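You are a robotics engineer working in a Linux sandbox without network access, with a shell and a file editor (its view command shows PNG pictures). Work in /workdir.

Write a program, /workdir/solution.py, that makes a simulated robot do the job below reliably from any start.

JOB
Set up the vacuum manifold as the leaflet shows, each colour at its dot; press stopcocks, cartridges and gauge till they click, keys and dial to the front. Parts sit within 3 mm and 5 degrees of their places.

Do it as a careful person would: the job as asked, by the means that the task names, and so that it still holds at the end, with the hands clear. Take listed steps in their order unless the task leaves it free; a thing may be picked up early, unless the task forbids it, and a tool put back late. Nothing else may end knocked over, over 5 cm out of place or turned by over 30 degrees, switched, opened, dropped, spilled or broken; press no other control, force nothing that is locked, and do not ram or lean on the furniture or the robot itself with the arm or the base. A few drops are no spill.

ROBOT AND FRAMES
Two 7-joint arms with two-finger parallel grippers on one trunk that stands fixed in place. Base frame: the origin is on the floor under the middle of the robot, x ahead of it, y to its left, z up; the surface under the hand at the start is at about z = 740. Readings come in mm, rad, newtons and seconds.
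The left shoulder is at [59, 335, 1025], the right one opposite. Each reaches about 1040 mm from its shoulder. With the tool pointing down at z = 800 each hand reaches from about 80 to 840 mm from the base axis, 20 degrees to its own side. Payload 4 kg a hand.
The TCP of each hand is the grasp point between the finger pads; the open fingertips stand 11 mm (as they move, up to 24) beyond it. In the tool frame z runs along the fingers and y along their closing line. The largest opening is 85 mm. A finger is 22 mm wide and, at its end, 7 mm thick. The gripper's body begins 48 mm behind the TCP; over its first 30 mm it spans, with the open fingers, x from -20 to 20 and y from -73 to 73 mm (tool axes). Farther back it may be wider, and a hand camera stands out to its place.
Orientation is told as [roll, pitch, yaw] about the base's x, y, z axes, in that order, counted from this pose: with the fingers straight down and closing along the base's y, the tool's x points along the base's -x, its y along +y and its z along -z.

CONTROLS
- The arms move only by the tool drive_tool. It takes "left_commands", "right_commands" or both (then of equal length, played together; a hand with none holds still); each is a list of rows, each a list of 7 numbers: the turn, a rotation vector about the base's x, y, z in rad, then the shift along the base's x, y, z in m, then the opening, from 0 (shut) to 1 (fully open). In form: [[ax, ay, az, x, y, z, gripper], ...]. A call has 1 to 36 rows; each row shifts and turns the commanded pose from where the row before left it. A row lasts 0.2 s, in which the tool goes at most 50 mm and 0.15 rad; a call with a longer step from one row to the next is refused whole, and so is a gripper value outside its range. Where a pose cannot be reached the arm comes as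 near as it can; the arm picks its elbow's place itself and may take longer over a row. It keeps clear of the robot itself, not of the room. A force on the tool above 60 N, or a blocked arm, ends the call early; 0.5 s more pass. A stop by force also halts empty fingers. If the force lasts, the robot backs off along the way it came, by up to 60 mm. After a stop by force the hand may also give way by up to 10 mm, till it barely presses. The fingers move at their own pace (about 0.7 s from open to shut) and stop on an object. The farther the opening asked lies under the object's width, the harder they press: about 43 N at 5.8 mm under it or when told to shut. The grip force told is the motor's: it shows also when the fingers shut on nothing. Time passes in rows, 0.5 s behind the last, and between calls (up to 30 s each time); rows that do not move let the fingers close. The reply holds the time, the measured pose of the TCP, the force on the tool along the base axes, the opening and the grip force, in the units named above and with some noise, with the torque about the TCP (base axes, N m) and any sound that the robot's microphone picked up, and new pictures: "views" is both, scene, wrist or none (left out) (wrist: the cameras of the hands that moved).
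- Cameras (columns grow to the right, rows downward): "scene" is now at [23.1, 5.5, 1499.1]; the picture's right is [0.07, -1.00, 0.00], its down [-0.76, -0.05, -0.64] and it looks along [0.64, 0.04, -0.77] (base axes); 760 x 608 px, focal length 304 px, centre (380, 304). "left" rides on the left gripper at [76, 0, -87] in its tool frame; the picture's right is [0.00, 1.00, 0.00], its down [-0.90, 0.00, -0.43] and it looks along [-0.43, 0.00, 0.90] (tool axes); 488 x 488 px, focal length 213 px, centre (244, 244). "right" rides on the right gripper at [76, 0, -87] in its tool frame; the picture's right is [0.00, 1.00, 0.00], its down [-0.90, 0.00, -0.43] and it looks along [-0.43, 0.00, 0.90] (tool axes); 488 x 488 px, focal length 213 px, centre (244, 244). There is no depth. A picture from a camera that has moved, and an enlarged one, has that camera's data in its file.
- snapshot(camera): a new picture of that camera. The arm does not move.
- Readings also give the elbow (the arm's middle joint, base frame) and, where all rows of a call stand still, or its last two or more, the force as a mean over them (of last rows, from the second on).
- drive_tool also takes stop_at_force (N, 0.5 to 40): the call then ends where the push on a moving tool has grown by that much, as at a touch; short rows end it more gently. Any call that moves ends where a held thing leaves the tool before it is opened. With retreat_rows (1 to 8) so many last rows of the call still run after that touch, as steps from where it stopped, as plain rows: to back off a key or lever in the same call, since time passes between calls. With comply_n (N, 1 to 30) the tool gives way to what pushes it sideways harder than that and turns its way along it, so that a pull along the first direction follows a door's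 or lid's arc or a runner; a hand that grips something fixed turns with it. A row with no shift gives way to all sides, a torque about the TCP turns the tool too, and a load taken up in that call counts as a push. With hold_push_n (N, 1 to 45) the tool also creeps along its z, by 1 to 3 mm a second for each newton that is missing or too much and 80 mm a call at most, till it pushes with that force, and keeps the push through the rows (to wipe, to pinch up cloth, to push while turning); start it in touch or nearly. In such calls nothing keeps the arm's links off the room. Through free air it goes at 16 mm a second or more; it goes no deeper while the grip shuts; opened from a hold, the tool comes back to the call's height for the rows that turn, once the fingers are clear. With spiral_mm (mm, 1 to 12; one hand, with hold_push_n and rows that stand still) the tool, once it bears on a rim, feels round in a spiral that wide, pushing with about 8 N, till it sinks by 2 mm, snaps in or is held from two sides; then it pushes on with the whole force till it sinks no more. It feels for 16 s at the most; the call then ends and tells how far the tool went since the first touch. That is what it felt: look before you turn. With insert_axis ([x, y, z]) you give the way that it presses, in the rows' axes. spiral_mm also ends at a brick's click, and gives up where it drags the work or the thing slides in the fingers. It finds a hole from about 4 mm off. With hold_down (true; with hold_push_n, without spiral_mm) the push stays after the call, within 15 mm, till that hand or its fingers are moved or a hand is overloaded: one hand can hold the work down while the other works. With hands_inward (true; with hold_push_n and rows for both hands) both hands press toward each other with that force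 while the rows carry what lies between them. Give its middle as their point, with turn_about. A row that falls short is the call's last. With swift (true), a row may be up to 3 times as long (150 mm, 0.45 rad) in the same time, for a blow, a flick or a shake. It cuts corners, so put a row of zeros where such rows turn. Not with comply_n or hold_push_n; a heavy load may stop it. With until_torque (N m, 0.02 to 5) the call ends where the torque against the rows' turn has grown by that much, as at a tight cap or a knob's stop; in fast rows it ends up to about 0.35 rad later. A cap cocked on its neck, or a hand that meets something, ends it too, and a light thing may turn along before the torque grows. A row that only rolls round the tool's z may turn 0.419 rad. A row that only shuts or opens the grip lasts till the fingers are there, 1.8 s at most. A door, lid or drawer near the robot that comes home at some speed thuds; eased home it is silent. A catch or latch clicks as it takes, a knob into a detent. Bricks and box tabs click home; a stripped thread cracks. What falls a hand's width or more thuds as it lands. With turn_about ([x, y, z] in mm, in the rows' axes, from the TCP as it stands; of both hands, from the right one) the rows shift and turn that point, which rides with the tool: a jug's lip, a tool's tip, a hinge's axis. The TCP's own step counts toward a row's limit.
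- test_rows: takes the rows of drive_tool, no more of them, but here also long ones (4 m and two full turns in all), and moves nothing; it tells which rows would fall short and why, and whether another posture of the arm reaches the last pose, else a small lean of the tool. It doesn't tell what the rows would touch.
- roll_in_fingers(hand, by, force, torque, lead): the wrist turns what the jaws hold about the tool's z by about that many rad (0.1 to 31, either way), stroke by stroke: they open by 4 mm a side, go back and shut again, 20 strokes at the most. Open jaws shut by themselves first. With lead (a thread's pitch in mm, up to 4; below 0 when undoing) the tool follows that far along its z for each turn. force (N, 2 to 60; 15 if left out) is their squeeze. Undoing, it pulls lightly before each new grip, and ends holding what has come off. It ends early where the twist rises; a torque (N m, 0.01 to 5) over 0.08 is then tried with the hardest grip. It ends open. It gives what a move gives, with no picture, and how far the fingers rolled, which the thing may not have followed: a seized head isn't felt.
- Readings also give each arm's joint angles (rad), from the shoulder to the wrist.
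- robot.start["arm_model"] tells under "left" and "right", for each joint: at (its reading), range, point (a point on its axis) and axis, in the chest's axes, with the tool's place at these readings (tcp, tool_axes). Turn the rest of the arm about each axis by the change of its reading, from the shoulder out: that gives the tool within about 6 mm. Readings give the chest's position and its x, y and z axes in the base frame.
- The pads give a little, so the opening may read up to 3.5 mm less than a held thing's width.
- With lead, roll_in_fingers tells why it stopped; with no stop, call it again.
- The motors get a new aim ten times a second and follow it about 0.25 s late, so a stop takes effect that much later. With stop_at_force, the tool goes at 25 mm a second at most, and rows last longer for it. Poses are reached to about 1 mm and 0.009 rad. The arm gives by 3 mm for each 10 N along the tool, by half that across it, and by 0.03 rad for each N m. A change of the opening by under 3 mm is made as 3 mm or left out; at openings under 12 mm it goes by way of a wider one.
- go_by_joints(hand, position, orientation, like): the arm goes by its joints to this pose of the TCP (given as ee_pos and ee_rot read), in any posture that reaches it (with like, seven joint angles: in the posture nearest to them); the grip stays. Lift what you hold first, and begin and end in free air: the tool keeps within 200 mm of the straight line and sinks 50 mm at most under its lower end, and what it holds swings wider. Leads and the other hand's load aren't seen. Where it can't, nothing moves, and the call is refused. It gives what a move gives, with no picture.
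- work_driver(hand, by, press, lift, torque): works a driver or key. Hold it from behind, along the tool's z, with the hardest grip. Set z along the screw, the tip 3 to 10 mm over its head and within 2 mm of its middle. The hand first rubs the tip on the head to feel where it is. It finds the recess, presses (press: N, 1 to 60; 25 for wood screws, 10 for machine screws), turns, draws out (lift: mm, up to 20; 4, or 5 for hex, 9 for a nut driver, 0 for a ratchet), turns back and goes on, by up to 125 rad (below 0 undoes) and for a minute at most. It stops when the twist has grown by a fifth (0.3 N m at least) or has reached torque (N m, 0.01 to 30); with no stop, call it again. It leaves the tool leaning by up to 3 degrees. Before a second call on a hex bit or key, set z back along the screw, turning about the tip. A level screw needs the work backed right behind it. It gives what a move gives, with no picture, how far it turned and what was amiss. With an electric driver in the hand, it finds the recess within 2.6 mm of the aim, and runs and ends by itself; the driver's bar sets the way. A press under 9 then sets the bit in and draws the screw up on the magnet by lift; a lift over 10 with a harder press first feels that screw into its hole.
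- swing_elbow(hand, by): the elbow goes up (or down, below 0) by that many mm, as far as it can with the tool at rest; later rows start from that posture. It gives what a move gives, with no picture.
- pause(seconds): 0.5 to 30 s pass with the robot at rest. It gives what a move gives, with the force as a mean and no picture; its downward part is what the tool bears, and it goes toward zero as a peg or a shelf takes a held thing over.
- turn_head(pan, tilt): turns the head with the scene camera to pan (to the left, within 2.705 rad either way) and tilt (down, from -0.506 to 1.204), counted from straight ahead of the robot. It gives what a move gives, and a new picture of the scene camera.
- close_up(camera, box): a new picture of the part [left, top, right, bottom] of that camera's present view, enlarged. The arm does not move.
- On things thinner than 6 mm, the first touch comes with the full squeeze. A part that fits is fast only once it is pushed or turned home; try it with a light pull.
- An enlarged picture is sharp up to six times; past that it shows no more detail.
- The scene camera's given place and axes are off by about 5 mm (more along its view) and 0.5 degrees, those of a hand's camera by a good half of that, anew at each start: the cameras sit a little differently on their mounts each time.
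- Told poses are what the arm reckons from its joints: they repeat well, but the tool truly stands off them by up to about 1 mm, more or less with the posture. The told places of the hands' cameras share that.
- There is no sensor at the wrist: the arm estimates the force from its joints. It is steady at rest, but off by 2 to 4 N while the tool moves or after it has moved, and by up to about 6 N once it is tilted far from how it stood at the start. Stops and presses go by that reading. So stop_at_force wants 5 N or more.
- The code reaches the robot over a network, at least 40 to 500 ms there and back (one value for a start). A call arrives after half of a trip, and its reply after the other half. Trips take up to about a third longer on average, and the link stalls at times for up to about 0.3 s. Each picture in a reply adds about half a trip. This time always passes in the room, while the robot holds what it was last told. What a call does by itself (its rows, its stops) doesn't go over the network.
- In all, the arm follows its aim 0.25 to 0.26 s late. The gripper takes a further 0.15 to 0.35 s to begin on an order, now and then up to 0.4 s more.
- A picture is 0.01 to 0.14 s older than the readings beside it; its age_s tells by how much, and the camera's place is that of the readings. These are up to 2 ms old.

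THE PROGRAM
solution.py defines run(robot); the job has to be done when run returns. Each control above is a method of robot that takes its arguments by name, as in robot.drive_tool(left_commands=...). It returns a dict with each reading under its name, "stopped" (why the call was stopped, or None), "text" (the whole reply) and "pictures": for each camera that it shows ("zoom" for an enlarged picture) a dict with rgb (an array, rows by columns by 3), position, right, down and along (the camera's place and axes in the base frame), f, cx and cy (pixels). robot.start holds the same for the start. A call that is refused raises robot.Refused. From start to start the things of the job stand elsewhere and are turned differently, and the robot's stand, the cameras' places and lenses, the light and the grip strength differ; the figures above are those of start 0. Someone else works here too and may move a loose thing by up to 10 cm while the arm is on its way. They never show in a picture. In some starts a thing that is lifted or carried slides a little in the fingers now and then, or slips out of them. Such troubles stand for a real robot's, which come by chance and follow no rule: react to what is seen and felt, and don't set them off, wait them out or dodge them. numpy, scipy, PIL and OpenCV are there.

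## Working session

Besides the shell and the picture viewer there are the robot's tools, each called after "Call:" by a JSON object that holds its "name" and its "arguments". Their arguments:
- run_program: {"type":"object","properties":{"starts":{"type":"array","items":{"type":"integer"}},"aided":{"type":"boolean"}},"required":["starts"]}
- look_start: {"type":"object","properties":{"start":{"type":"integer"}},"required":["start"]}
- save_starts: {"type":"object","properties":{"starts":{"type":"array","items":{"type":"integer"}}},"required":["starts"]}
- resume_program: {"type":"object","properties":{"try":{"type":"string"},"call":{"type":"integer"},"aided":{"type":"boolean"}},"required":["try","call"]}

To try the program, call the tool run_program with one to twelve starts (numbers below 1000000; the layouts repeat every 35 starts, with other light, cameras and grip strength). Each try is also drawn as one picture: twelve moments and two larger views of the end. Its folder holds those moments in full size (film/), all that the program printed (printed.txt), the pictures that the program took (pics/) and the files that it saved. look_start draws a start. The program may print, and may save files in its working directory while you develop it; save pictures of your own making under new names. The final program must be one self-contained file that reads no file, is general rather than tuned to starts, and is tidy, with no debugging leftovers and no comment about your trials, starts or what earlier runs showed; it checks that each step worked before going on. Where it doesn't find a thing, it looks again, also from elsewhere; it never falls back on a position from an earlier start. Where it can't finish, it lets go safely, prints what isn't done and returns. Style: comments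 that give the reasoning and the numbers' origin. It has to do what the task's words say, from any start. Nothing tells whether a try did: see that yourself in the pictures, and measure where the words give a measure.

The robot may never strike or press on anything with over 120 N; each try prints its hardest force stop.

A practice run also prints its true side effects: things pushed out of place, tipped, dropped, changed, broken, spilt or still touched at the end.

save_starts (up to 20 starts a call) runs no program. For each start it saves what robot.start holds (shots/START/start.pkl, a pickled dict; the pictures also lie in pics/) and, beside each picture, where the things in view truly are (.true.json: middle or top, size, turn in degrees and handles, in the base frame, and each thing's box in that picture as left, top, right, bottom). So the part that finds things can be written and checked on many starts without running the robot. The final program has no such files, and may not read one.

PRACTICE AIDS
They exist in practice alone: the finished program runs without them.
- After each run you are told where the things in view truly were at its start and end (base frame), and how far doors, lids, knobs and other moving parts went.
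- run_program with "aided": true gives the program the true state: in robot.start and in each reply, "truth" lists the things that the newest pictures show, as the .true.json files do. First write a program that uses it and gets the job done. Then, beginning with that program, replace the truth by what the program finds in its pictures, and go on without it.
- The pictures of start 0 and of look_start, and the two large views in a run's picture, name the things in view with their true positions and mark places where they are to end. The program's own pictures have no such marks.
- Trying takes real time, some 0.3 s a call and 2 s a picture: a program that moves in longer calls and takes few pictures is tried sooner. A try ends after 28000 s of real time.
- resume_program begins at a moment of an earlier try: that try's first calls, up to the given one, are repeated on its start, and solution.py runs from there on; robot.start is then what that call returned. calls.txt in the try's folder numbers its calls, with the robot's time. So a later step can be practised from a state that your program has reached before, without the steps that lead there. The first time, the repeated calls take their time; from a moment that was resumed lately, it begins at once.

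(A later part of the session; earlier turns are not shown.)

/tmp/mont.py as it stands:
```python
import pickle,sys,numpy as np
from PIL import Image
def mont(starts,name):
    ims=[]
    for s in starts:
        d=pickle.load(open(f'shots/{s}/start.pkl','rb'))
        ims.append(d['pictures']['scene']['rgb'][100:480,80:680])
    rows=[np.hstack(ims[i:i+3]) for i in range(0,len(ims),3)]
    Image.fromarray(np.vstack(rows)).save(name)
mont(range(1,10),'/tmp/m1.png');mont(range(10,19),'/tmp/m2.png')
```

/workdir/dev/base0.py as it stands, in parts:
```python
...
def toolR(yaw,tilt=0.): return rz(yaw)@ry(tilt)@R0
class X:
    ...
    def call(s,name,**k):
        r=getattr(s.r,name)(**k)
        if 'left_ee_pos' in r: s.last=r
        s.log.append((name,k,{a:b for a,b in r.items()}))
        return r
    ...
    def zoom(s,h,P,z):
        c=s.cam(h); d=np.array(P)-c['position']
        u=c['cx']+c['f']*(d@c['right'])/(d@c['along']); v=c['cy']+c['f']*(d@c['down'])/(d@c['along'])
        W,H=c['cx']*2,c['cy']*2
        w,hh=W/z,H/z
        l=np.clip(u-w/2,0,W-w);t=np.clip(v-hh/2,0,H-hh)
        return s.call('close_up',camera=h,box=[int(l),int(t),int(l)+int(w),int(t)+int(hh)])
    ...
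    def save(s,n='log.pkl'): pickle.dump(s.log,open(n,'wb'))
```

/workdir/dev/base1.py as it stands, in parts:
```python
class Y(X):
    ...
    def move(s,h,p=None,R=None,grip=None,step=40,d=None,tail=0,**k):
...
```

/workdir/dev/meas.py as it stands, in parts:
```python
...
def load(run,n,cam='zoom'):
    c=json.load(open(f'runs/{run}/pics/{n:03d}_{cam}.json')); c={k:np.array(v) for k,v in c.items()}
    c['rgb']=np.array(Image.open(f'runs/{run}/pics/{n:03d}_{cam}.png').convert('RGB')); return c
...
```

```bash
cd /workdir; cat dev/eng0.py; cat dev/dims.py; cat dev/mont.py; cat dev/meas.py
```

```text
import numpy as np, cv2
from collections import namedtuple
from scipy.spatial.transform import Rotation
from scipy.optimize import least_squares
EYE=np.eye(3)
def turn(v): return Rotation.from_rotvec(v).as_matrix()
def about_z(a): return turn([0,0,a])
def unit(v): return v/np.linalg.norm(v,axis=-1,keepdims=True)
class Pose:
    def __init__(s,p=(0,0,0),R=EYE): s.p=np.array(p,float); s.R=np.array(R,float)
    def __matmul__(s,o):
        return Pose(s.p+s.R@o.p,s.R@o.R) if isinstance(o,Pose) else np.asarray(o,float)@s.R.T+s.p
    def inv(s): return Pose(-s.p@s.R,s.R.T)
    def nudged(s,d): return s@Pose(d[:3],turn(d[3:]))
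    @property
    def yaw(s): return np.arctan2(s.R[1,0],s.R[0,0])
Solid=namedtuple('Solid','pose half round colour glass')
def box(x0,x1,y0,y1,z0,z1,colour,glass=False):
    lo,hi=np.array([x0,y0,z0],float),np.array([x1,y1,z1],float)
    return Solid(Pose((lo+hi)/2),abs(hi-lo)/2,False,np.array(colour,float),glass)
def cyl(x,y,z0,z1,r,colour,glass=False):
    return Solid(Pose([x,y,(z0+z1)/2]),np.array([r,r,(z1-z0)/2]),True,np.array(colour,float),glass)
def cyl_y(x,z,y0,y1,r,colour):
    return Solid(Pose([x,(y0+y1)/2,z],turn([np.pi/2,0,0])),np.array([r,r,(y1-y0)/2]),True,np.array(colour,float),False)
def placed(model,pose): return [s._replace(pose=pose@s.pose) for s in model]
TABLE=np.array([150,140,115.]); GLASS=(110,130,130)
def cast(solids,eye,rays):
    depth=np.full(len(rays),np.inf); colour=np.tile(TABLE,(len(rays),1)); panes=[]
    for s in solids:
        o=s.pose.inv()@eye; d=rays@s.pose.R; d=np.where(abs(d)<1e-9,1e-9,d)
        a,b=(-s.half-o)/d,(s.half-o)/d
        near,far=np.minimum(a,b),np.maximum(a,b)
        if s.round:
            A=(d[:,:2]**2).sum(1); B=d[:,:2]@o[:2]; disc=B*B-A*(o[:2]@o[:2]-s.half[0]**2)
            root=np.sqrt(np.maximum(disc,0))
            near[:,:2]=np.where(disc>0,(-B-root)/A,np.inf)[:,None]; far[:,:2]=((-B+root)/A)[:,None]
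        t=near.max(1); hit=(t<far.min(1))&(t>0)
        if s.glass: panes.append(np.where(hit,t,np.inf)); continue
        hit&=t<depth
        face=near[hit].argmax(1)
        up=abs(s.pose.R[2,face])
        if s.round: up=np.where(face==2,up,0)
        depth[hit]=t[hit]; colour[hit]=s.colour*(0.7+0.3*up)[:,None]
    for t in panes:
        colour[t<depth]+=0.35*(GLASS-colour[t<depth])
    return depth,colour
def outline(s,eye,step):
    "normalised points, tangents"
    U,T=[],[]
    def line(at,axis):
        n=int(min(2*s.half[axis]/step,60))
        if n>=1:
            u=np.tile(np.array(at,float),(n,1)); u[:,axis]=((np.arange(n)+.5)/n*2-1)*max(0,1-1/s.half[axis])
            U.append(u);T.append(np.tile(EYE[axis],(n,1)))
    if s.round:
        n=int(np.clip(2*np.pi*s.half[0]/step,16,90)); a=np.arange(n)*2*np.pi/n
        for z in (1,-1) if s.half[2]>.3 else (1,):
            U.append(np.c_[np.cos(a),np.sin(a),np.full(n,z)]);T.append(np.c_[-np.sin(a),np.cos(a),0*a])
        o=s.pose.inv()@eye; rho=np.hypot(*o[:2])
        if rho>s.half[0]:
            for sg in (1,-1):
                a=np.arctan2(o[1],o[0])+sg*np.arccos(s.half[0]/rho); line([np.cos(a),np.sin(a),0],2)
    else:
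        for axis in range(3):
            for a in (1,-1):
                for b in (1,-1): line(np.roll([0,a,b],axis),axis)
    return np.vstack(U),np.vstack(T)
class View:
    def __init__(s,c):
        s.rgb=cv2.GaussianBlur(np.asarray(c['rgb'],np.float32),(0,0),0.8)
        u,_,vt=np.linalg.svd(np.array([c['right'],c['down'],c['along']]).T)
        s.told=Pose(c['position'],u@vt); s.pose=s.told
        s.f=float(c['f']); s.c=np.array([c['cx'],c['cy']],float)-.5
    def pixel(s,P):
        q=s.pose.inv()@P; return s.c+s.f*q[...,:2]/np.maximum(q[...,2:],1)
    def rays(s,px):
        q=(px-s.c)/s.f; return unit(np.concatenate([q,np.ones_like(q[...,:1])],-1))@s.pose.R.T
    def at(s,px):
        return cv2.remap(s.rgb,px[...,0].astype(np.float32),px[...,1].astype(np.float32),cv2.INTER_LINEAR,borderMode=cv2.BORDER_REPLICATE)
    def inside(s,px,m=3):
        return (px>m).all(-1)&(px<np.array(s.rgb.shape[1::-1])-1-m).all(-1)
def expected(view,model,pose,others=()):
    sol=placed(model,pose); eye=view.pose.p
    mmpp=np.linalg.norm(pose.p-eye)/view.f
    I,U,P,T=[],[],[],[]
    for i,s in enumerate(sol):
        u,t=outline(s,eye,4*mmpp); I+=[i]*len(u);U.append(u);P.append(s.pose@(u*s.half));T.append(t@s.pose.R.T)
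    I=np.array(I);U,P,T=map(np.vstack,(U,P,T))
    px=view.pixel(P); t=view.pixel(P+.01*T)-px; t=unit(t+1e-12); n=np.c_[-t[:,1],t[:,0]]
    d,c=cast(sol+list(others),eye,view.rays(np.vstack([px+1.5*n,px-1.5*n])))
    d=d.reshape(2,-1);c=c.reshape(2,-1,3); con=c[0]-c[1]; dist=np.linalg.norm(P-eye,axis=1)
    ok=view.inside(px)&(d.min(0)>dist-1-5*mmpp)&(np.linalg.norm(con,axis=1)>14)
    return dict(I=I[ok],U=U[ok],P=P[ok],px=px[ok],n=n[ok],con=con[ok])
def measure(view,e,r):
    k=np.arange(-r-1,r+2); n=e['n']; t=np.c_[n[:,1],-n[:,0]]
    g=e['px'][:,None]+k[None,:,None]*n[:,None]
    prof=sum(view.at(g+j*t[:,None]) for j in(-1.2,0,1.2))/3
    v=np.einsum('nkc,nc->nk',prof,unit(e['con'])); g=(v[:,2:]-v[:,:-2])/2; k=k[1:-1]
    peak=(g[:,1:-1]>=g[:,:-2])&(g[:,1:-1]>=g[:,2:])
    j=(np.where(peak,np.sqrt(np.maximum(g[:,1:-1],0)),0)*np.exp(-.5*(k[1:-1]/(.6*r))**2)).argmax(1)+1
    i=np.arange(len(j)); a,b,c=g[i,j-1],g[i,j],g[i,j+1]
    off=k[j]+np.clip(.5*(a-c)/np.minimum(a-2*b+c,-1e-6),-.5,.5)
    ok=peak[i,j-1]&(b>np.maximum(1.2,.04*np.linalg.norm(e['con'],axis=1)))
    q=e['px']+off[:,None]*n
    N=unit(np.cross(view.rays(q),view.rays(q+t)))@view.pose.R
    return ok,N,off,q,b
def draw(view,es,scale=2):
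    im=cv2.resize(np.clip(view.rgb,0,255).astype(np.uint8),None,fx=scale,fy=scale,interpolation=cv2.INTER_CUBIC)
    for e,col in es:
        for p in e: cv2.circle(im,tuple(np.round((p+.5)*scale-.5).astype(int)),1,col,-1)
    return im
import sys;sys.path.insert(0,'dev')
from eng0 import *
from meas import load
from PIL import Image
COL=dict(red=(180,45,40),yellow=(195,155,25),green=(50,125,70),blue=(45,80,150),black=(38,38,38))
WHITE=(205,203,195);SLATE=(62,66,72);DARK=(35,34,34);BRASS=(150,110,25);GREY=(120,132,130)
def bundle(items,dims,free,cam0=None,fitcam=True,radii=(14,10,6,4,3,3),out='/tmp/m.png',cols=3,sc=1.5,camprior=1):
    "items: list of (views, modelfn, pose, freemask)"
    dims=dict(dims); cam=np.zeros(6) if cam0 is None else np.array(cam0); poses=[it[2] for it in items]
    for r in radii:
        M=[]
        for k,(views,fn,_,fm) in enumerate(items):
            for v in views:
                v.pose=v.told.nudged(cam); e=expected(v,fn(dims),poses[k]); ok,N,off,q,b=measure(v,e,r)
                M.append((k,v,e['I'][ok],e['U'][ok],N[ok],q[ok],e))
        def unpack(x):
            d=dict(dims); d.update({n:dims[n]+x[i] for i,n in enumerate(free)}); o=len(free)
            c=cam+x[o:o+6]*fitcam; o+=6
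            return d,c,[p.nudged(x[o+6*k:o+6*k+6]*items[k][3]) for k,p in enumerate(poses)]
        def res(x,per=False):
            d,c,ps=unpack(x); R=[]; ms=[it[1](d) for it in items]
            for k,v,I,U,N,_,_ in M:
                m=ms[k]; C=np.array([s.pose.p for s in m])[I];H=np.array([s.half for s in m])[I];Q=np.array([s.pose.R for s in m])[I]
                P=v.told.nudged(c).inv()@(ps[k]@(C+np.einsum('nij,nj->ni',Q,U*H)))
                R.append((P*N).sum(1)/P[:,2]*v.f)
            if per: return R
            return np.concatenate(R+[x*.3,camprior*c/np.array([1,1,1,.003,.003,.003])])
        s=least_squares(res,np.zeros(len(free)+6+6*len(items)),loss='cauchy',f_scale=max(.5,r/6),max_nfev=12,x_scale='jac')
        rr=res(s.x,True); dims,cam,poses=unpack(s.x)
    print('med abs px',[round(float(np.median(abs(a))),2) for a in rr])
    print({n:round(float(dims[n]),2) for n in free}); print('cam',np.round(cam[:3],2),np.round(np.degrees(cam[3:]),3))
    for p in poses: print(np.round(p.p,2),round(np.degrees(p.yaw),2),np.round(np.degrees(p.R[2,:2]),2))
    ims=[draw(m[1],[(m[6]['px'],(255,0,255))],sc) for m in M]
    while len(ims)%cols: ims.append(0*ims[0])
    Image.fromarray(np.vstack([np.hstack(ims[i:i+cols]) for i in range(0,len(ims),cols)])).save(out)
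    return dims,cam,poses
ORDER=['red','yellow','green','blue','black']
def base(d):
    m=[box(-d['L'],d['L'],-d['W'],d['W'],0,d['h'],SLATE),box(-d['gl'],d['gl'],-d['gw'],d['gw'],d['h'],d['gh'],DARK),
       box(d['r0'],d['r1'],-d['rw'],d['rw'],d['gh'],d['rh'],WHITE),cyl(d['vx'],0,d['gh'],d['gh']+.1,d['vr'],(120,120,125))]
    for i,c in enumerate(ORDER):
        x=d['x0']+i*d['pitch']
        m+=[cyl(x,0,d['rh'],d['rh']+.05,d['hr'],(70,70,68)),cyl(x,d['dy'],d['h'],d['dh'],d['wr'],WHITE),cyl(x,d['dy'],d['h'],d['dh']+.05,d['cr'],COL[c])]
    return m
def plate(d):
    m=[box(-d['pl'],d['pl'],-d['pw'],d['pw'],d['p0'],d['p1'],WHITE),cyl(d['gx'],0,d['p1'],d['gz'],d['gr'],BRASS)]
    for i,c in enumerate(ORDER):
        x=d['px0']+i*d['ppitch']
        m+=[cyl(x,0,d['p1'],d['pz'],d['pr'],COL[c]),cyl(x,d['pdy'],d['p1'],d['p1']+.2,d['pdr'],COL[c])]
    return m
def chamber(d):
    l,w,t,h=d['cl'],d['cw'],d['ct'],d['ch']
    return [box(-l,l,s*w,s*(w-t),0,h,GLASS,True) for s in(1,-1)]+[box(s*l,s*(l-t),-w+t,w-t,0,h,GLASS,True) for s in(1,-1)]
D=dict(L=134,W=55,h=12,gl=107,gw=23,gh=17,r0=-103,r1=66,rw=15,rh=39,vx=86,vr=4,x0=-88,pitch=34,hr=10,dy=-43,dh=12.3,wr=8,cr=6.5,
  pl=113,pw=29,p0=6,p1=18,gx=89,gz=28,gr=10,px0=-86,ppitch=34,pz=26,pr=7,pdy=-19,pdr=5,cl=113,cw=29,ct=4,ch=70)
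if __name__=='__main__':
    V=lambda *n:[View(load('003_start0',i)) for i in n]
    flat=np.array([1,1,0,0,0,1]); flatz=np.array([1,1,1,0,0,1])
    a=np.radians(-172)
    pb=Pose([551-10*np.cos(a),89-10*np.sin(a),740],about_z(a))
    d,cam,ps=bundle([(V(4,8,11,25,28,35,39),base,pb,flatz)],D,'L W h gl gw gh r0 r1 rw vx vr x0 pitch hr dy dh wr cr'.split(),out='/tmp/m1.png')
    d,cam,ps=bundle([(V(42,46,32),plate,Pose([776,379,740],about_z(np.radians(77))),flatz)],d,'pl pw p0 p1 gx gr px0 ppitch pz pr pdy pdr'.split(),cam0=cam,fitcam=False,out='/tmp/m2.png',radii=(20,14,10,6,4,3,3))
    d,cam,ps=bundle([(V(32,35,39),chamber,Pose([534,310,740],about_z(np.radians(-118))),flatz)],d,'cl cw ct'.split(),cam0=cam,fitcam=False,out='/tmp/m3.png')
import sys,glob,numpy as np
from PIL import Image,ImageDraw
def mont(files,out,cols=4,size=None):
    ims=[Image.open(f).convert('RGB') for f in files]
    w=max(i.width for i in ims) if not size else size; h=max(i.height for i in ims) if not size else size
    rows=(len(ims)+cols-1)//cols
    M=Image.new('RGB',(w*cols,h*rows))
    for k,(i,f) in enumerate(zip(ims,files)):
        if size: i.thumbnail((size,size))
        ImageDraw.Draw(i).text((3,3),f.split('/')[-1][:-4],fill=(255,0,255))
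        M.paste(i,(k%cols*w,k//cols*h))
    M.save(out)
if __name__=='__main__':
    d=sys.argv[1]; a,b=int(sys.argv[2]),int(sys.argv[3])
    fs=[f for f in sorted(glob.glob(d+'/pics/*.png')) if a<=int(f.split('/')[-1].split('_')[0])<=b]
    mont(fs,sys.argv[4] if len(sys.argv)>4 else '/tmp/m.png',int(sys.argv[5]) if len(sys.argv)>5 else 4,int(sys.argv[6]) if len(sys.argv)>6 else None)
import pickle,numpy as np,cv2,json
from PIL import Image
def load(run,n,cam='zoom'):
    c=json.load(open(f'runs/{run}/pics/{n:03d}_{cam}.json')); c={k:np.array(v) for k,v in c.items()}
    c['rgb']=np.array(Image.open(f'runs/{run}/pics/{n:03d}_{cam}.png').convert('RGB')); return c
def ray(c,u,v):
    d=c['along']+c['right']*(u-c['cx'])/c['f']+c['down']*(v-c['cy'])/c['f']; return d/np.linalg.norm(d)
def tri(obs):
    A=np.zeros((3,3));b=np.zeros(3)
    for c,u,v in obs:
        d=ray(c,u,v);M=np.eye(3)-np.outer(d,d);A+=M;b+=M@c['position']
    return np.linalg.solve(A,b)
def onz(c,u,v,z):
    d=ray(c,u,v);return c['position']+d*(z-c['position'][2])/d[2]
def proj(c,P):
    d=P-c['position'];z=d@c['along'];return c['cx']+c['f']*(d@c['right'])/z,c['cy']+c['f']*(d@c['down'])/z
def frame(c0,yaw):
    a=np.radians(yaw);R=np.array([[np.cos(a),-np.sin(a),0],[np.sin(a),np.cos(a),0],[0,0,1]]);return lambda P:(P-np.array([c0[0],c0[1],740]))@R
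```

View /workdir/start0/pics/000_scene.png

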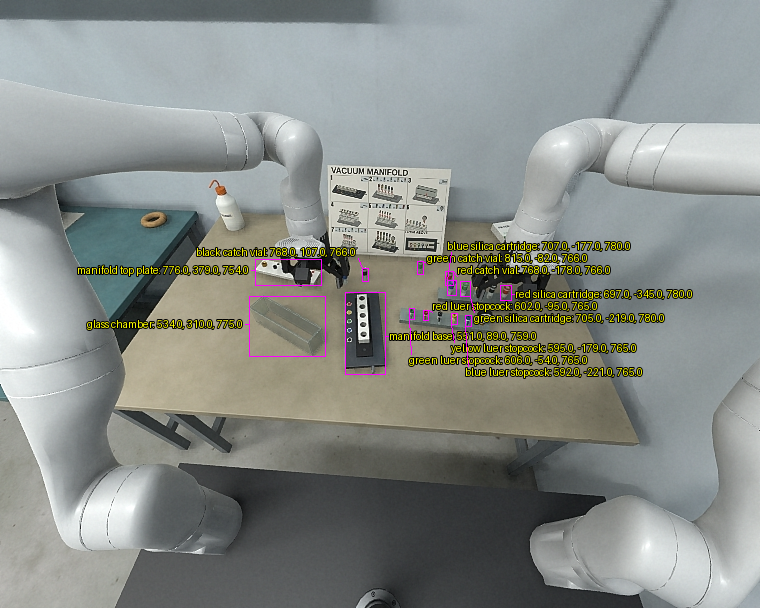

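```bash
cd /workdir; sed -n '/^def run/,$p' solution.py; cut -c1-170 runs/006_start0/calls.txt | head -80; ls runs/006_start0 runs/002_start0/pics | head -60
```

```text
def run(robot):
    x=Y(robot); D=np.radians
    try:
        h='left'
        x.move('right',[450,-330,1000])
        B=np.array([560.85,88.93]);by=D(-171.89)
        x.move(h,[533.3,310,900],toolR(D(61.8))); x.zoom(h,[533.3,310,790],1.6)
        x.move(h,[533.3,310,805],step=20); x.move(h,grip=0); x.call('snapshot',camera=h)
        x.move(h,[533.3,310,910],step=20)
        x.move(h,[*B,910],toolR(by+np.pi)); x.call('snapshot',camera=h)
        x.move(h,[*B,835],step=15); x.call('snapshot',camera=h); x.zoom('scene',[*B,780],6)
        x.move(h,[*B,812],step=3,stop_at_force=8)
        x.move(h,grip=80); x.move(h,[*B,930]); x.zoom(h,[*B,790],1.6); x.zoom('scene',[*B,780],6)
        P=[776.3,378.3]
        x.move(h,[*P,900],toolR(D(76.68))); x.zoom(h,[*P,760],1.6)
        x.move(h,[*P,763],step=20); x.move(h,grip=0); x.call('snapshot',camera=h)
        x.move(h,[*P,920],step=20)
        x.move(h,[*B,920],toolR(by)); x.call('snapshot',camera=h); x.zoom('scene',[*B,880],6)
        x.move(h,[*B,852],step=15); x.call('snapshot',camera=h)
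        x.move(h,[*B,833],step=3,stop_at_force=8)
        x.move(h,grip=80); x.move(h,[*B,980]); x.zoom(h,[*B,835],1.6); x.zoom('scene',[*B,780],6)
        x.move(h,[500,400,1000])
        h='right'; B=np.array([561.98,90.05]);by=D(-171.49); y0=D(-4.5)
        def port(u): return B+u*np.array([np.cos(by),np.sin(by)])
        def press(p,z,depth,w,yaw):
            x.move(h,[*p,960],toolR(yaw)); x.move(h,[*p,z+20]); x.zoom(h,[*p,z-20],3)
            x.move(h,[*p,z+9],step=3)
            for k in range(depth):
                r=x.move(h,d=[0,0,-2])
                if r['right_contact_force'][2]>45: break
            x.zoom('scene',[*p,z-20],6)
            x.move(h,grip=w); x.move(h,[*p,980]); x.zoom(h,[*p,z-20],4)
        P=[607,-95.5]
        x.move(h,[*P,880],toolR(y0),grip=30); x.move(h,[*P,790],step=20); x.move(h,grip=0); x.move(h,[*P,960],step=20)
        press(port(-88.2),790-748.5+817+26-7,14,24,by+np.pi/2)
        P=[593,-263.5]
        x.move(h,[*P,960],toolR(y0),grip=56); x.move(h,[*P,808],step=20); x.move(h,grip=0); x.move(h,[*P,960],step=20)
        press(port(90),808-747.5+817+28-8.5,14,54,by+np.pi/2)
        P=[703,-261.3]
        x.move(h,[*P,960],toolR(y0),grip=36); x.move(h,[*P,815],step=20); x.move(h,grip=0); x.move(h,[*P,960],step=20)
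        press(port(-88.2),815-748.5+817+26-7+25,14,32,by+np.pi/2)
    finally:
        x.save()
1 1.2 s drive_tool
2 3.4 s drive_tool
3 3.4 s close_up
4 5.1 s drive_tool
5 7.0 s drive_tool
6 7.0 s snapshot
7 8.9 s drive_tool
8 11.0 s drive_tool
9 11.1 s snapshot
10 12.7 s drive_tool
11 12.8 s snapshot
12 12.9 s close_up
13 15.2 s drive_tool
14 16.5 s drive_tool
15 17.7 s drive_tool
16 17.8 s close_up
17 17.9 s close_up
18 24.2 s drive_tool
19 24.2 s close_up
20 26.6 s drive_tool
21 28.4 s drive_tool
22 28.5 s snapshot
23 31.2 s drive_tool
24 35.1 s drive_tool
25 35.1 s snapshot
26 35.4 s close_up
27 37.0 s drive_tool
28 37.1 s snapshot
29 38.4 s drive_tool
30 39.6 s drive_tool
31 41.7 s drive_tool
32 41.8 s close_up
33 41.9 s close_up
34 44.9 s drive_tool
35 47.1 s drive_tool
36 48.7 s drive_tool
37 50.2 s drive_tool
38 52.6 s drive_tool
39 55.2 s drive_tool
40 56.4 s drive_tool
41 56.5 s close_up
42 57.9 s drive_tool
43 58.6 s drive_tool
44 59.4 s drive_tool
45 60.2 s drive_tool
46 61.0 s drive_tool
47 61.8 s drive_tool
48 62.5 s drive_tool
49 63.3 s drive_tool
50 64.1 s drive_tool
51 64.9 s drive_tool
52 65.7 s drive_tool
53 66.5 s drive_tool
54 67.2 s drive_tool
55 68.0 s drive_tool
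56 68.8 s drive_tool
57 68.9 s close_up
58 70.3 s drive_tool
59 71.8 s drive_tool
60 71.9 s close_up
61 75.8 s drive_tool
62 78.7 s drive_tool
63 80.1 s drive_tool
64 82.4 s drive_tool
65 85.0 s drive_tool
66 86.0 s drive_tool
67 86.0 s close_up
68 87.5 s drive_tool
69 88.2 s drive_tool
70 89.0 s drive_tool
71 89.8 s drive_tool
72 90.5 s drive_tool
73 91.3 s drive_tool
74 92.1 s drive_tool
75 92.8 s drive_tool
76 93.6 s drive_tool
77 94.4 s drive_tool
78 95.2 s drive_tool
79 95.9 s drive_tool
80 96.7 s drive_tool
runs/002_start0/pics:
000_left.json
000_left.png
000_right.json
000_right.png
000_scene.json
000_scene.png
001_zoom.json
001_zoom.png
002_zoom.json
002_zoom.png
003_zoom.json
003_zoom.png
004_zoom.json
004_zoom.png
005_zoom.json
005_zoom.png
006_scene.json
006_scene.png
007_zoom.json
007_zoom.png
008_zoom.json
008_zoom.png
009_zoom.json
009_zoom.png
010_zoom.json
010_zoom.png

runs/006_start0:
calls.txt
film
film.png
log.pkl
pics
printed.txt
solution.py
```

```bash
cd /workdir; python3 -c "
import pickle,json
s=pickle.load(open('shots/0/start.pkl','rb'))
print(s.keys())
print(json.dumps(s['arm_model'],default=lambda o:o.tolist()))
print(s['text'])
"; cat shots/0/pics/*scene.true.json | head -c 3500
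```

```text
dict_keys(['stopped', 'text', 'clock', 'left_ee_pos', 'left_ee_rot', 'left_contact_force', 'left_ft_torque', 'left_grip_width', 'left_grip_force', 'left_joint angles', 'left_elbow', 'right_ee_pos', 'right_ee_rot', 'right_contact_force', 'right_ft_torque', 'right_grip_width', 'right_grip_force', 'right_joint angles', 'right_elbow', 'chest position', 'chest axes', 'head pan, tilt', 'pictures', 'arm_model'])
{"left": {"at": [-0.11449, 0.55362, -0.71558, 1.45892, 0.36931, 1.26693, 2.50594], "range": [[-3.05433, 3.05433], [-2.19911, 2.19911], [-3.05433, 3.05433], [0.03491, 2.53073], [-3.05433, 3.05433], [-2.04204, 2.04204], [-3.05433, 3.05433]], "point": [[60.0, 330.0, -128.4], [59.4, 335.3, 0.0], [168.5, 354.3, 179.0], [275.4, 361.8, 360.1], [432.3, 238.2, 299.9], [513.4, 177.9, 268.2], [513.2, 177.7, 100.8]], "axis": [[0.0, 0.0, -1.0], [-0.1143, 0.9934, 0.0], [0.5223, 0.0601, 0.8506], [0.4681, 0.8136, -0.3449], [0.7666, -0.568, -0.2993], [0.5952, 0.8036, -0.0005], [-0.0005, -0.0003, -1.0]], "slides": [false, false, false, false, false, false, false], "tcp": [513.1, 177.6, -41.3], "tool_axes": [[-1.0, 0.0019, 0.0005], [0.0019, 1.0, -0.0003], [-0.0005, -0.0003, -1.0]]}, "right": {"at": [-0.42377, 0.56008, -1.02887, 1.56294, 0.49253, 1.2987, 2.46894], "range": [[-3.05433, 3.05433], [-2.19911, 2.19911], [-3.05433, 3.05433], [0.03491, 2.53073], [-3.05433, 3.05433], [-2.04204, 2.04204], [-3.05433, 3.05433]], "point": [[60.0, -330.0, -128.4], [57.8, -334.9, 0.0], [157.1, -386.7, 178.2], [256.1, -427.8, 359.4], [410.5, -297.9, 306.5], [490.3, -234.3, 278.2], [490.4, -234.1, 110.8]], "axis": [[0.0, 0.0, 1.0], [0.4113, 0.9115, 0.0], [-0.4843, 0.2185, -0.8472], [-0.4495, 0.7686, 0.4552], [-0.7544, -0.5995, 0.2674], [-0.6223, 0.7828, -0.0006], [-0.0015, -0.0004, 1.0]], "slides":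 [false, false, false, false, false, false, false], "tcp": [490.6, -234.0, -31.3], "tool_axes": [[-1.0, 0.001, -0.0015], [0.001, 1.0, 0.0004], [0.0015, 0.0004, -1.0]]}}
clock: 0.0
left_ee_pos: [513.1, 177.8, 983.4]
left_ee_rot: [0.0, 0.0, -0.002]
left_contact_force: [0.0, 0.0, 0.0]
left_ft_torque: [0.0, 0.0, 0.0]
left_grip_width: 85.1
left_grip_force: 0.0
left_joint angles: [-0.115, 0.553, -0.716, 1.459, 0.37, 1.267, 2.506]
left_elbow: [275.1, 362.1, 1385.0]
right_ee_pos: [490.6, -233.8, 993.5]
right_ee_rot: [0.0, -0.002, 0.0]
right_contact_force: [0.0, 0.0, 0.0]
right_ft_torque: [0.0, 0.0, 0.0]
right_grip_width: 85.1
right_grip_force: 0.0
right_joint angles: [-0.424, 0.56, -1.03, 1.564, 0.492, 1.299, 2.47]
right_elbow: [255.9, -428.2, 1384.0]
chest position: [0.0, -0.1, 1024.8]
chest axes: [[1.0, 0.0004, 0.0], [-0.0004, 1.0, 0.0], [0.0, 0.0, 1.0]]
head pan, tilt: [0.07, 0.873]
{"time_s": 0.0, "things": [{"name": "manifold base", "centre": [551.0, 89.0, 759.0], "size": [290.0, 110.0, 39.0], "yaw": -172.0, "tilt": 0, "foot_top_z": [740.0, 779.0], "box": [345, 292, 385, 374]}, {"name": "red catch vial", "centre": [768.0, -178.0, 766.0], "size": [18.0, 18.0, 52.0], "yaw": -8.0, "tilt": 0, "foot_top_z": [740.0, 792.0], "box": [445, 271, 453, 285]}, {"name": "yellow catch vial", "centre": [843.0, 216.0, 766.0], "size": [18.0, 18.0, 52.0], "yaw": -2.0, "tilt": 0, "foot_top_z": [740.0, 792.0]}, {"name": "green catch vial", "centre": [815.0, -82.0, 766.0], "size": [18.0, 18.0, 52.0], "yaw": -72.0, "tilt": 0, "foot_top_z": [740.0, 792.0], "box": [417, 261, 423, 274]}, {"name": "blue catch vial", "centre": [746.0, 172.0, 766.0], "size": [18.0, 18.0, 52.0], "yaw": -84.0, "tilt": 0, "foot_top_z": [740.0, 792.0]}, {"name": "black catch vial", "centre": [768.0, 107.0, 766.0], "size":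 [18.0, 18.0, 52.0], "yaw": 121.0, "tilt": 0, "foot_top_z": [740.0, 792.0], "box": [362, 268, 368, 281]}, {"name": "glass chamber", "centre": [534.0, 310.0, 775.0], "size": [226.0, 58.0, 70.0], "yaw": -118.0, "tilt": 0, "foot_top_z": [740.0, 810.0], "box": [249, 296, 325, 356]}, {"name": "manifold top plate", "centre": [776.0, 379.0, 754.0], "size": [226.0, 58.0, 28.0], "yaw": 77.0, "tilt": 0, "foot_top_z": [740.0, 768.0], "box": [255, 259, 321, 285]}, {"name": "red luer stopcock", "centre": [602.0, -95.0, 765.0], "size": [14.0, 24.0, 32.0], "yaw": -95.0, "tilt": 0, "foot_top_z": [748.0, 781.0], "box": [423, 310, 428, 320]}, {"name": "red silica cartridge", "centre": [697.0, -345.0, 780.0], "size": [21.0, 20.0, 62.0], "yaw": -94.0, "tilt": 0, "foot_top_z": [748.0, 811.0], "box": [500, 285, 511, 300]}, {"name": "yellow luer stopcock", "centre": [595.0, -179.0, 765.0], "size": [14.0, 24.0, 32.0], "yaw": -95.0, "tilt": 0, "foot_top_z": [748.0, 781.0], "box": [451, 313, 457, 324]}, {"name": "yellow silica cartridge", "centre": [702.0, -261.0, 780.0], "size": [21.0, 20.0, 62.0], "yaw": -94.0, "tilt": 0, "foot_top_z": [748.0, 811.0]}, {"name": "green luer stopcock", "centre": [606.0, -54.0, 765.0], "size": [14.0, 24.0, 32.0], "yaw": -95.0, "tilt": 0, "foot_top_z": [748.0, 781.0], "box": [409, 308, 414, 319]}, {"name": "green silica cartridge", "centre": [705.0, -219.0, 780.0], "size": [21.0, 20.0, 62.0], "yaw": -94.0, "tilt": 0, "foot_top_z": [748.0, 811.0], "box": [460, 281, 470, 296]}, {"name": "blue luer stopcock", "centre": [592.0, -221.0, 765.0], "size": [14.0, 24.0, 32.0], "yaw": -95.0, "tilt": 0, "foot_top_z": [748.0, 781.0], "box": [465, 315, 471, 326]}, {"name": "blue silica cartridge", "centre": [707.0, -177.0, 780.0], "size": [21.0, 20.0, 62.0], "yaw": -94.0, "tilt":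 0, "foot_top_z": [748.0, 811.0], "box": [447, 280, 456, 295]}]}
```

```bash
cd /workdir; python3 dev/mont.py runs/002_start0 1 10 /tmp/m.png 4 400; ls runs/003_start0/pics | grep png | tr '\n' ' '
```

```text
000_left.png 000_right.png 000_scene.png 004_zoom.png 008_zoom.png 011_zoom.png 015_zoom.png 018_zoom.png 021_zoom.png 025_zoom.png 028_zoom.png 032_zoom.png 035_zoom.png 039_zoom.png 042_zoom.png 046_zoom.png 051_zoom.png 054_zoom.png 058_zoom.png 061_zoom.png 065_zoom.png 068_zoom.png 072_zoom.png 075_zoom.png 079_zoom.png 082_zoom.png 086_zoom.png 089_zoom.png 
```

View /tmp/m.png

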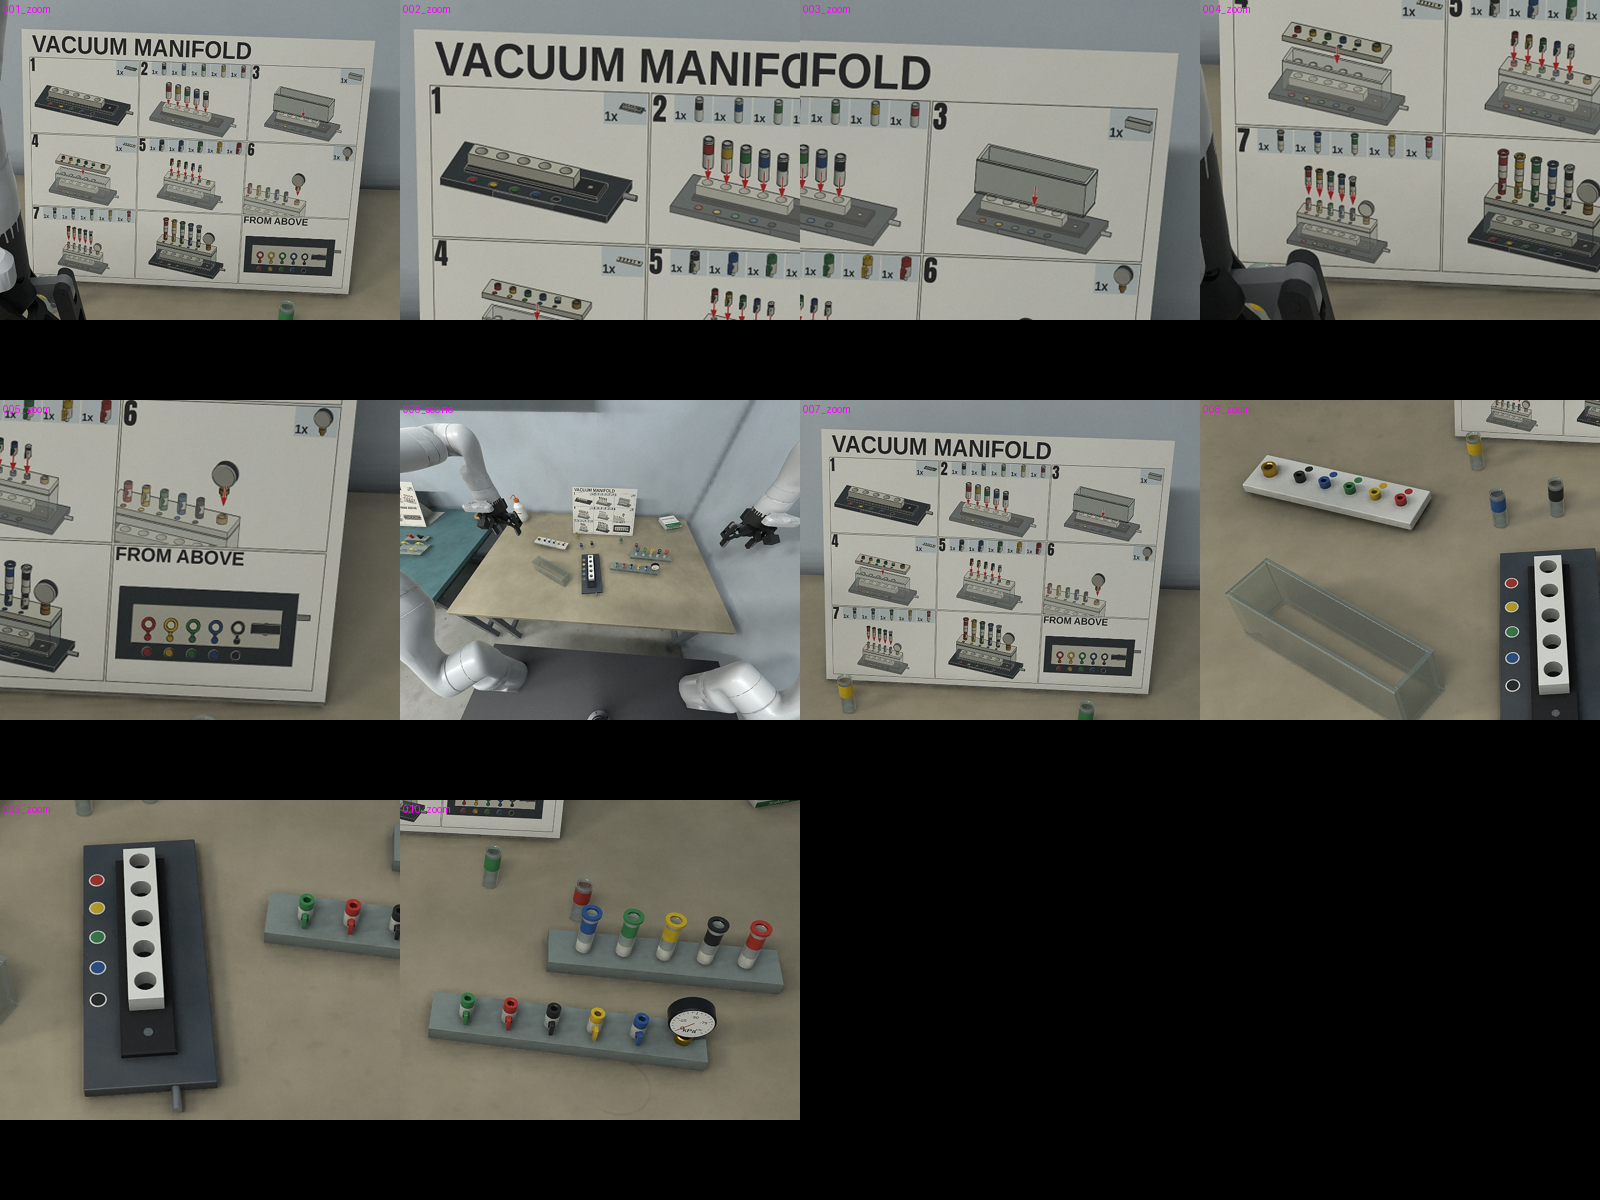

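```bash
cd /workdir; cat dev/base0.py dev/base1.py > solution.py; cat >> solution.py <<'EOF'

def run(robot):
    x=Y(robot); D=np.radians
    try:
        h='left'
        B=np.array([560.85,88.93]);by=D(-171.89)
        P=[776.3,378.3]
        x.move(h,[700,370,880],toolR(D(76.68)),grip=80); x.move(h,[*P,810]); 
        x.move(h,[*P,763],step=20); x.move(h,grip=0)
        x.move(h,[*P,790],step=20); x.move(h,[650,330,900])
        x.move(h,[*B,900],toolR(by)); 
        x.move(h,[*B,852],step=15); x.call('snapshot',camera=h)
        x.move(h,[*B,833],step=3,stop_at_force=8)
        x.move(h,grip=80); x.move(h,[*B,950]); x.zoom(h,[*B,835],1.6); x.zoom('scene',[*B,800],6)
        y0=D(175.5)
        def port(u): return B+u*np.array([np.cos(by),np.sin(by)])
        def press(p,z,depth,w,yaw):
            x.move(h,[*p,930],toolR(yaw)); x.move(h,[*p,z+20]); x.zoom(h,[*p,z-20],3)
            x.move(h,[*p,z+9],step=3)
            for k in range(depth):
                r=x.move(h,d=[0,0,-2])
                if r['left_contact_force'][2]>45: break
            x.zoom('scene',[*p,z-20],6)
            x.move(h,grip=w); x.move(h,[*p,950]); x.zoom(h,[*p,z-20],4)
        P=[606,-96.5]
        x.move(h,[550,-30,930],toolR(y0),grip=30); x.move(h,[*P,830]); x.zoom(h,[*P,770],3); x.move(h,[*P,790],step=20); x.move(h,grip=0); x.move(h,[*P,820],step=20); x.move(h,[560,-40,920])
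        press(port(-88.2),790-748.5+817+26-7,14,24,by+np.pi*1.5)
    finally:
        x.save()
EOF
```

```text
(no output)
```

Call:
{"name": "resume_program", "arguments": {"try": "006_start0", "call": 15}}

```text
start 0: the program crashed; ended at 37 s after 13 calls; force stops 0; side effects: none; picture: runs/007_start0/film.png
truly, at the start (base frame, mm): manifold base middle [551.0, 89.0, 759.0], turned -172.0 degrees; red catch vial middle [768.0, -178.0, 766.0], turned -8.0 degrees; yellow catch vial middle [843.0, 216.0, 766.0], turned -2.0 degrees; green catch vial middle [815.0, -82.0, 766.0], turned -72.0 degrees; blue catch vial middle [746.0, 172.0, 766.0], turned -84.0 degrees; black catch vial middle [768.0, 107.0, 766.0], turned 121.0 degrees; glass chamber middle [534.0, 310.0, 775.0], turned -118.0 degrees; manifold top plate middle [776.0, 379.0, 754.0], turned 77.0 degrees; red luer stopcock middle [602.0, -95.0, 765.0], turned -95.0 degrees; red silica cartridge middle [697.0, -345.0, 780.0], turned -94.0 degrees; yellow luer stopcock middle [595.0, -179.0, 765.0], turned -95.0 degrees; yellow silica cartridge middle [702.0, -261.0, 780.0], turned -94.0 degrees; green luer stopcock middle [606.0, -54.0, 765.0], turned -95.0 degrees; green silica cartridge middle [705.0, -219.0, 780.0], turned -94.0 degrees; blue luer stopcock middle [592.0, -221.0, 765.0], turned -95.0 degrees; blue silica cartridge middle [707.0, -177.0, 780.0], turned -94.0 degrees
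truly, at the end (base frame, mm): manifold base middle [551.0, 89.0, 759.0], turned -172.0 degrees; red catch vial middle [768.0, -178.0, 766.0], turned -8.0 degrees; yellow catch vial middle [843.0, 216.0, 766.0], turned -2.0 degrees; green catch vial middle [815.0, -82.0, 766.0], turned -72.0 degrees; blue catch vial middle [746.0, 172.0, 766.0], turned -84.0 degrees; black catch vial middle [768.0, 107.0, 766.0], turned 121.0 degrees; glass chamber middle [561.0, 90.0, 789.0], turned -172.0 degrees; manifold top plate middle [561.0, 89.0, 833.0], turned -172.0 degrees; red luer stopcock middle [602.0, -95.0, 765.0], turned -95.0 degrees; red silica cartridge middle [697.0, -345.0, 780.0], turned -94.0 degrees; yellow luer stopcock middle [595.0, -179.0, 765.0], turned -95.0 degrees; yellow silica cartridge middle [702.0, -261.0, 780.0], turned -94.0 degrees; green luer stopcock middle [606.0, -54.0, 765.0], turned -95.0 degrees; green silica cartridge middle [705.0, -219.0, 780.0], turned -94.0 degrees; blue luer stopcock middle [592.0, -221.0, 765.0], turned -95.0 degrees; blue silica cartridge middle [707.0, -177.0, 780.0], turned -94.0 degrees
[700 370 880] left at [700.3, 369.4, 879.6] [0.003, 0.007, 1.337] F [1.2, 0.7, -0.6] w 80.3 0.1 None t 20.1 []
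[776.3 378.3 810. ] left at [776.3, 378.2, 809.7] [0.005, 0.005, 1.334] F [2.6, 1.5, -0.8] w 80.3 0.0 None t 21.3 []
[776.3 378.3 763. ] left at [776.7, 377.9, 762.3] [0.003, 0.003, 1.334] F [1.6, 0.8, 0.4] w 80.3 0.0 None t 22.5 []
[776.3 378.3 763. ] left at [776.4, 377.9, 762.4] [0.003, 0.003, 1.334] F [2.0, 0.7, 0.3] w 57.9 41.9 None t 24.2 []
[776.3 378.3 790. ] left at [776.4, 377.1, 789.6] [0.003, 0.003, 1.334] F [2.3, 0.8, -2.6] w 57.9 42.1 None t 25.3 []
[650 330 900] left at [649.7, 329.6, 899.5] [0.002, 0.002, 1.335] F [1.2, 0.7, -2.3] w 57.9 41.9 None t 27.1 []
[560.8  88.9 900. ] left at [560.3, 89.3, 899.4] [0.002, 0.004, -3.005] F [1.4, 0.8, -3.4] w 57.9 42.0 None t 30.5 []
[560.8  88.9 852. ] left at [560.4, 88.4, 851.3] [0.004, 0.002, -3.007] F [1.7, -0.2, -0.1] w 57.9 42.3 None t 31.9 []
[560.8  88.9 833. ] left at [560.6, 88.5, 842.2] [-0.002, 0.006, -3.005] F [1.1, 1.0, 1.3] w 57.9 42.1 stopped in row 7 (left hand): the force on the tool changed by as much as was asked; the commanded pose now lies on the row's line, as far along as the tool got t 33.9 ["stopped in row 7 (left hand): the force on the tool changed by as much as was asked; the commanded pose now lies on the row's line, as far along as the tool got"]
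[560.6  88.5 842.2] left at [560.7, 88.5, 842.3] [-0.003, 0.006, -3.005] F [1.1, 0.9, 1.2] w 80.3 0.1 None t 35.5 []
[560.8  88.9 950. ] left at [560.1, 88.8, 950.0] [0.005, 0.002, -3.006] F [1.3, 1.6, -1.1] w 80.3 0.1 None t 36.6 []
Traceback (most recent call last):
  File "solution.py", line 90, in run
    x.move(h,grip=80); x.move(h,[*B,950]); x.zoom(h,[*B,835],1.6); x.zoom('scene',[*B,800],6)
                                                                   ~~~~~~^^^^^^^^^^^^^^^^^^^^
  File "solution.py", line 35, in zoom
    c=s.cam(h); d=np.array(P)-c['position']
  File "solution.py", line 31, in cam
    c=s.r.start['pictures']['scene']; return c
      ~~~~~~~~~~~~~~~~~~~~~^^^^^^^^^
KeyError: 'scene'
```

```bash
cd /workdir; python3 - <<'EOF'
s=open('dev/base0.py').read()
s=s.replace("c=s.r.start['pictures']['scene']; return c","return s.r.start['pictures'].get('scene') or s.r.snapshot(camera='scene')['pictures']['scene']")
open('dev/base0.py','w').write(s)
t=open('solution.py').read()
run=t[t.index('def run'):]
open('solution.py','w').write(s+open('dev/base1.py').read()+'\n'+run)
EOF
```

```text
(no output)
```

Call:
{"name": "resume_program", "arguments": {"try": "006_start0", "call": 15}}

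```text
start 0: the program ran to its end; ended at 65 s after 45 calls; force stops 0; side effects: none; picture: runs/008_start0/film.png
truly, at the start (base frame, mm): manifold base middle [551.0, 89.0, 759.0], turned -172.0 degrees; red catch vial middle [768.0, -178.0, 766.0], turned -8.0 degrees; yellow catch vial middle [843.0, 216.0, 766.0], turned -2.0 degrees; green catch vial middle [815.0, -82.0, 766.0], turned -72.0 degrees; blue catch vial middle [746.0, 172.0, 766.0], turned -84.0 degrees; black catch vial middle [768.0, 107.0, 766.0], turned 121.0 degrees; glass chamber middle [534.0, 310.0, 775.0], turned -118.0 degrees; manifold top plate middle [776.0, 379.0, 754.0], turned 77.0 degrees; red luer stopcock middle [602.0, -95.0, 765.0], turned -95.0 degrees; red silica cartridge middle [697.0, -345.0, 780.0], turned -94.0 degrees; yellow luer stopcock middle [595.0, -179.0, 765.0], turned -95.0 degrees; yellow silica cartridge middle [702.0, -261.0, 780.0], turned -94.0 degrees; green luer stopcock middle [606.0, -54.0, 765.0], turned -95.0 degrees; green silica cartridge middle [705.0, -219.0, 780.0], turned -94.0 degrees; blue luer stopcock middle [592.0, -221.0, 765.0], turned -95.0 degrees; blue silica cartridge middle [707.0, -177.0, 780.0], turned -94.0 degrees
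truly, at the end (base frame, mm): manifold base middle [551.0, 89.0, 759.0], turned -172.0 degrees; red catch vial middle [768.0, -178.0, 766.0], turned -8.0 degrees; yellow catch vial middle [843.0, 216.0, 766.0], turned -2.0 degrees; green catch vial middle [815.0, -82.0, 766.0], turned -72.0 degrees; blue catch vial middle [746.0, 172.0, 766.0], turned -84.0 degrees; black catch vial middle [768.0, 107.0, 766.0], turned 121.0 degrees; glass chamber middle [561.0, 90.0, 789.0], turned -172.0 degrees; manifold top plate middle [562.0, 90.0, 833.0], turned -172.0 degrees; red luer stopcock middle [649.0, 107.0, 854.0], turned 176.0 degrees; red silica cartridge middle [697.0, -345.0, 780.0], turned -94.0 degrees; yellow luer stopcock middle [595.0, -179.0, 765.0], turned -95.0 degrees; yellow silica cartridge middle [702.0, -261.0, 780.0], turned -94.0 degrees; green luer stopcock middle [606.0, -54.0, 765.0], turned -95.0 degrees; green silica cartridge middle [705.0, -219.0, 780.0], turned -94.0 degrees; blue luer stopcock middle [592.0, -221.0, 765.0], turned -95.0 degrees; blue silica cartridge middle [707.0, -177.0, 780.0], turned -94.0 degrees
, 1.8] w 13.4 43.2 None t 43.1 []
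[606.  -96.5 820. ] left at [605.7, -96.3, 820.0] [0.0, 0.0, 3.067] F [2.4, 0.1, -1.4] w 13.4 42.7 None t 44.1 []
[560 -40 920] left at [559.4, -40.0, 920.3] [0.0, 0.0, 3.067] F [0.8, -0.3, -0.3] w 13.4 43.0 None t 45.6 []
[648.2 101.4 930. ] left at [647.5, 100.7, 929.7] [0.003, 0.0, 1.714] F [1.7, 0.4, 0.5] w 13.4 42.4 None t 48.2 []
[648.2 101.4 897.5] left at [647.8, 100.5, 897.8] [0.002, 0.0, 1.716] F [2.4, -1.3, 1.0] w 13.4 43.2 None t 49.1 []
[648.2 101.4 886.5] left at [647.8, 100.1, 886.2] [0.002, 0.0, 1.716] F [2.3, -0.4, 2.4] w 13.4 42.5 None t 50.6 []
[648.2 101.4 884.5] left at [647.8, 100.1, 885.9] [0.0, 0.0, 1.716] F [1.7, 0.0, 5.3] w 13.4 42.7 None t 51.4 []
[648.2 101.4 882.5] left at [647.8, 100.2, 885.8] [0.0, 0.0, 1.716] F [0.7, 0.2, 7.4] w 13.4 43.1 None t 52.2 []
[648.2 101.4 880.5] left at [647.8, 100.2, 885.8] [0.0, 0.0, 1.716] F [-0.1, 0.7, 10.1] w 13.4 42.9 None t 53.0 []
[648.2 101.4 878.5] left at [647.8, 100.2, 885.8] [0.0, 0.0, 1.716] F [-1.0, 1.0, 12.8] w 13.4 42.4 None t 53.7 []
[648.2 101.4 876.5] left at [647.8, 100.2, 885.7] [-0.002, 0.0, 1.716] F [-1.9, 1.4, 15.5] w 13.4 42.9 None t 54.5 []
[648.2 101.4 874.5] left at [647.8, 100.2, 885.7] [-0.002, 0.0, 1.716] F [-2.6, 1.9, 18.1] w 13.4 43.1 None t 55.3 []
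[648.2 101.4 872.5] left at [647.9, 100.2, 885.7] [-0.002, 0.002, 1.716] F [-3.6, 2.2, 21.0] w 13.4 43.2 None t 56.0 []
[648.2 101.4 870.5] left at [648.0, 100.5, 885.6] [-0.003, 0.002, 1.716] F [-4.2, 2.6, 23.5] w 13.4 42.7 None t 56.8 []
[648.2 101.4 868.5] left at [648.1, 100.6, 885.5] [-0.003, 0.002, 1.716] F [-4.9, 3.0, 26.2] w 13.4 43.2 None t 57.6 []
[648.2 101.4 866.5] left at [648.4, 100.6, 885.4] [-0.005, 0.002, 1.716] F [-5.8, 3.4, 28.8] w 13.4 43.0 None t 58.4 []
[648.2 101.4 864.5] left at [648.3, 100.5, 885.2] [-0.009, 0.004, 1.716] F [-4.9, 3.5, 31.0] w 13.4 42.7 None t 59.1 []
[648.2 101.4 862.5] left at [648.6, 99.3, 884.0] [-0.009, 0.005, 1.716] F [-5.1, 2.7, 32.0] w 13.4 42.9 None t 59.9 []
[648.2 101.4 860.5] left at [648.6, 99.8, 871.1] [-0.003, 0.005, 1.717] F [-1.8, 0.5, 15.8] w 13.1 42.8 None t 60.7 ['heard: snap']
[648.2 101.4 858.5] left at [648.5, 99.7, 871.1] [-0.005, 0.003, 1.717] F [-3.2, 0.9, 19.7] w 13.1 42.6 None t 61.5 []
[648.2 101.4 858.5] left at [649.6, 100.0, 871.2] [-0.003, 0.003, 1.717] F [0.3, 0.0, 2.0] w 24.0 0.1 None t 63.5 []
[648.2 101.4 950. ] left at [647.9, 100.3, 949.8] [-0.003, 0.003, 1.717] F [1.0, 1.9, 0.0] w 24.0 0.0 None t 64.8 []
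```

```bash
cd /workdir; ls runs/008_start0/pics | grep png | tr '\n' ' '; python3 dev/mont.py runs/008_start0 1 100 /tmp/m.png 3 600
```

```text
031_left.png 036_zoom.png 037_scene.png 038_zoom.png 041_zoom.png 050_zoom.png 068_scene.png 069_zoom.png 072_zoom.png 
```

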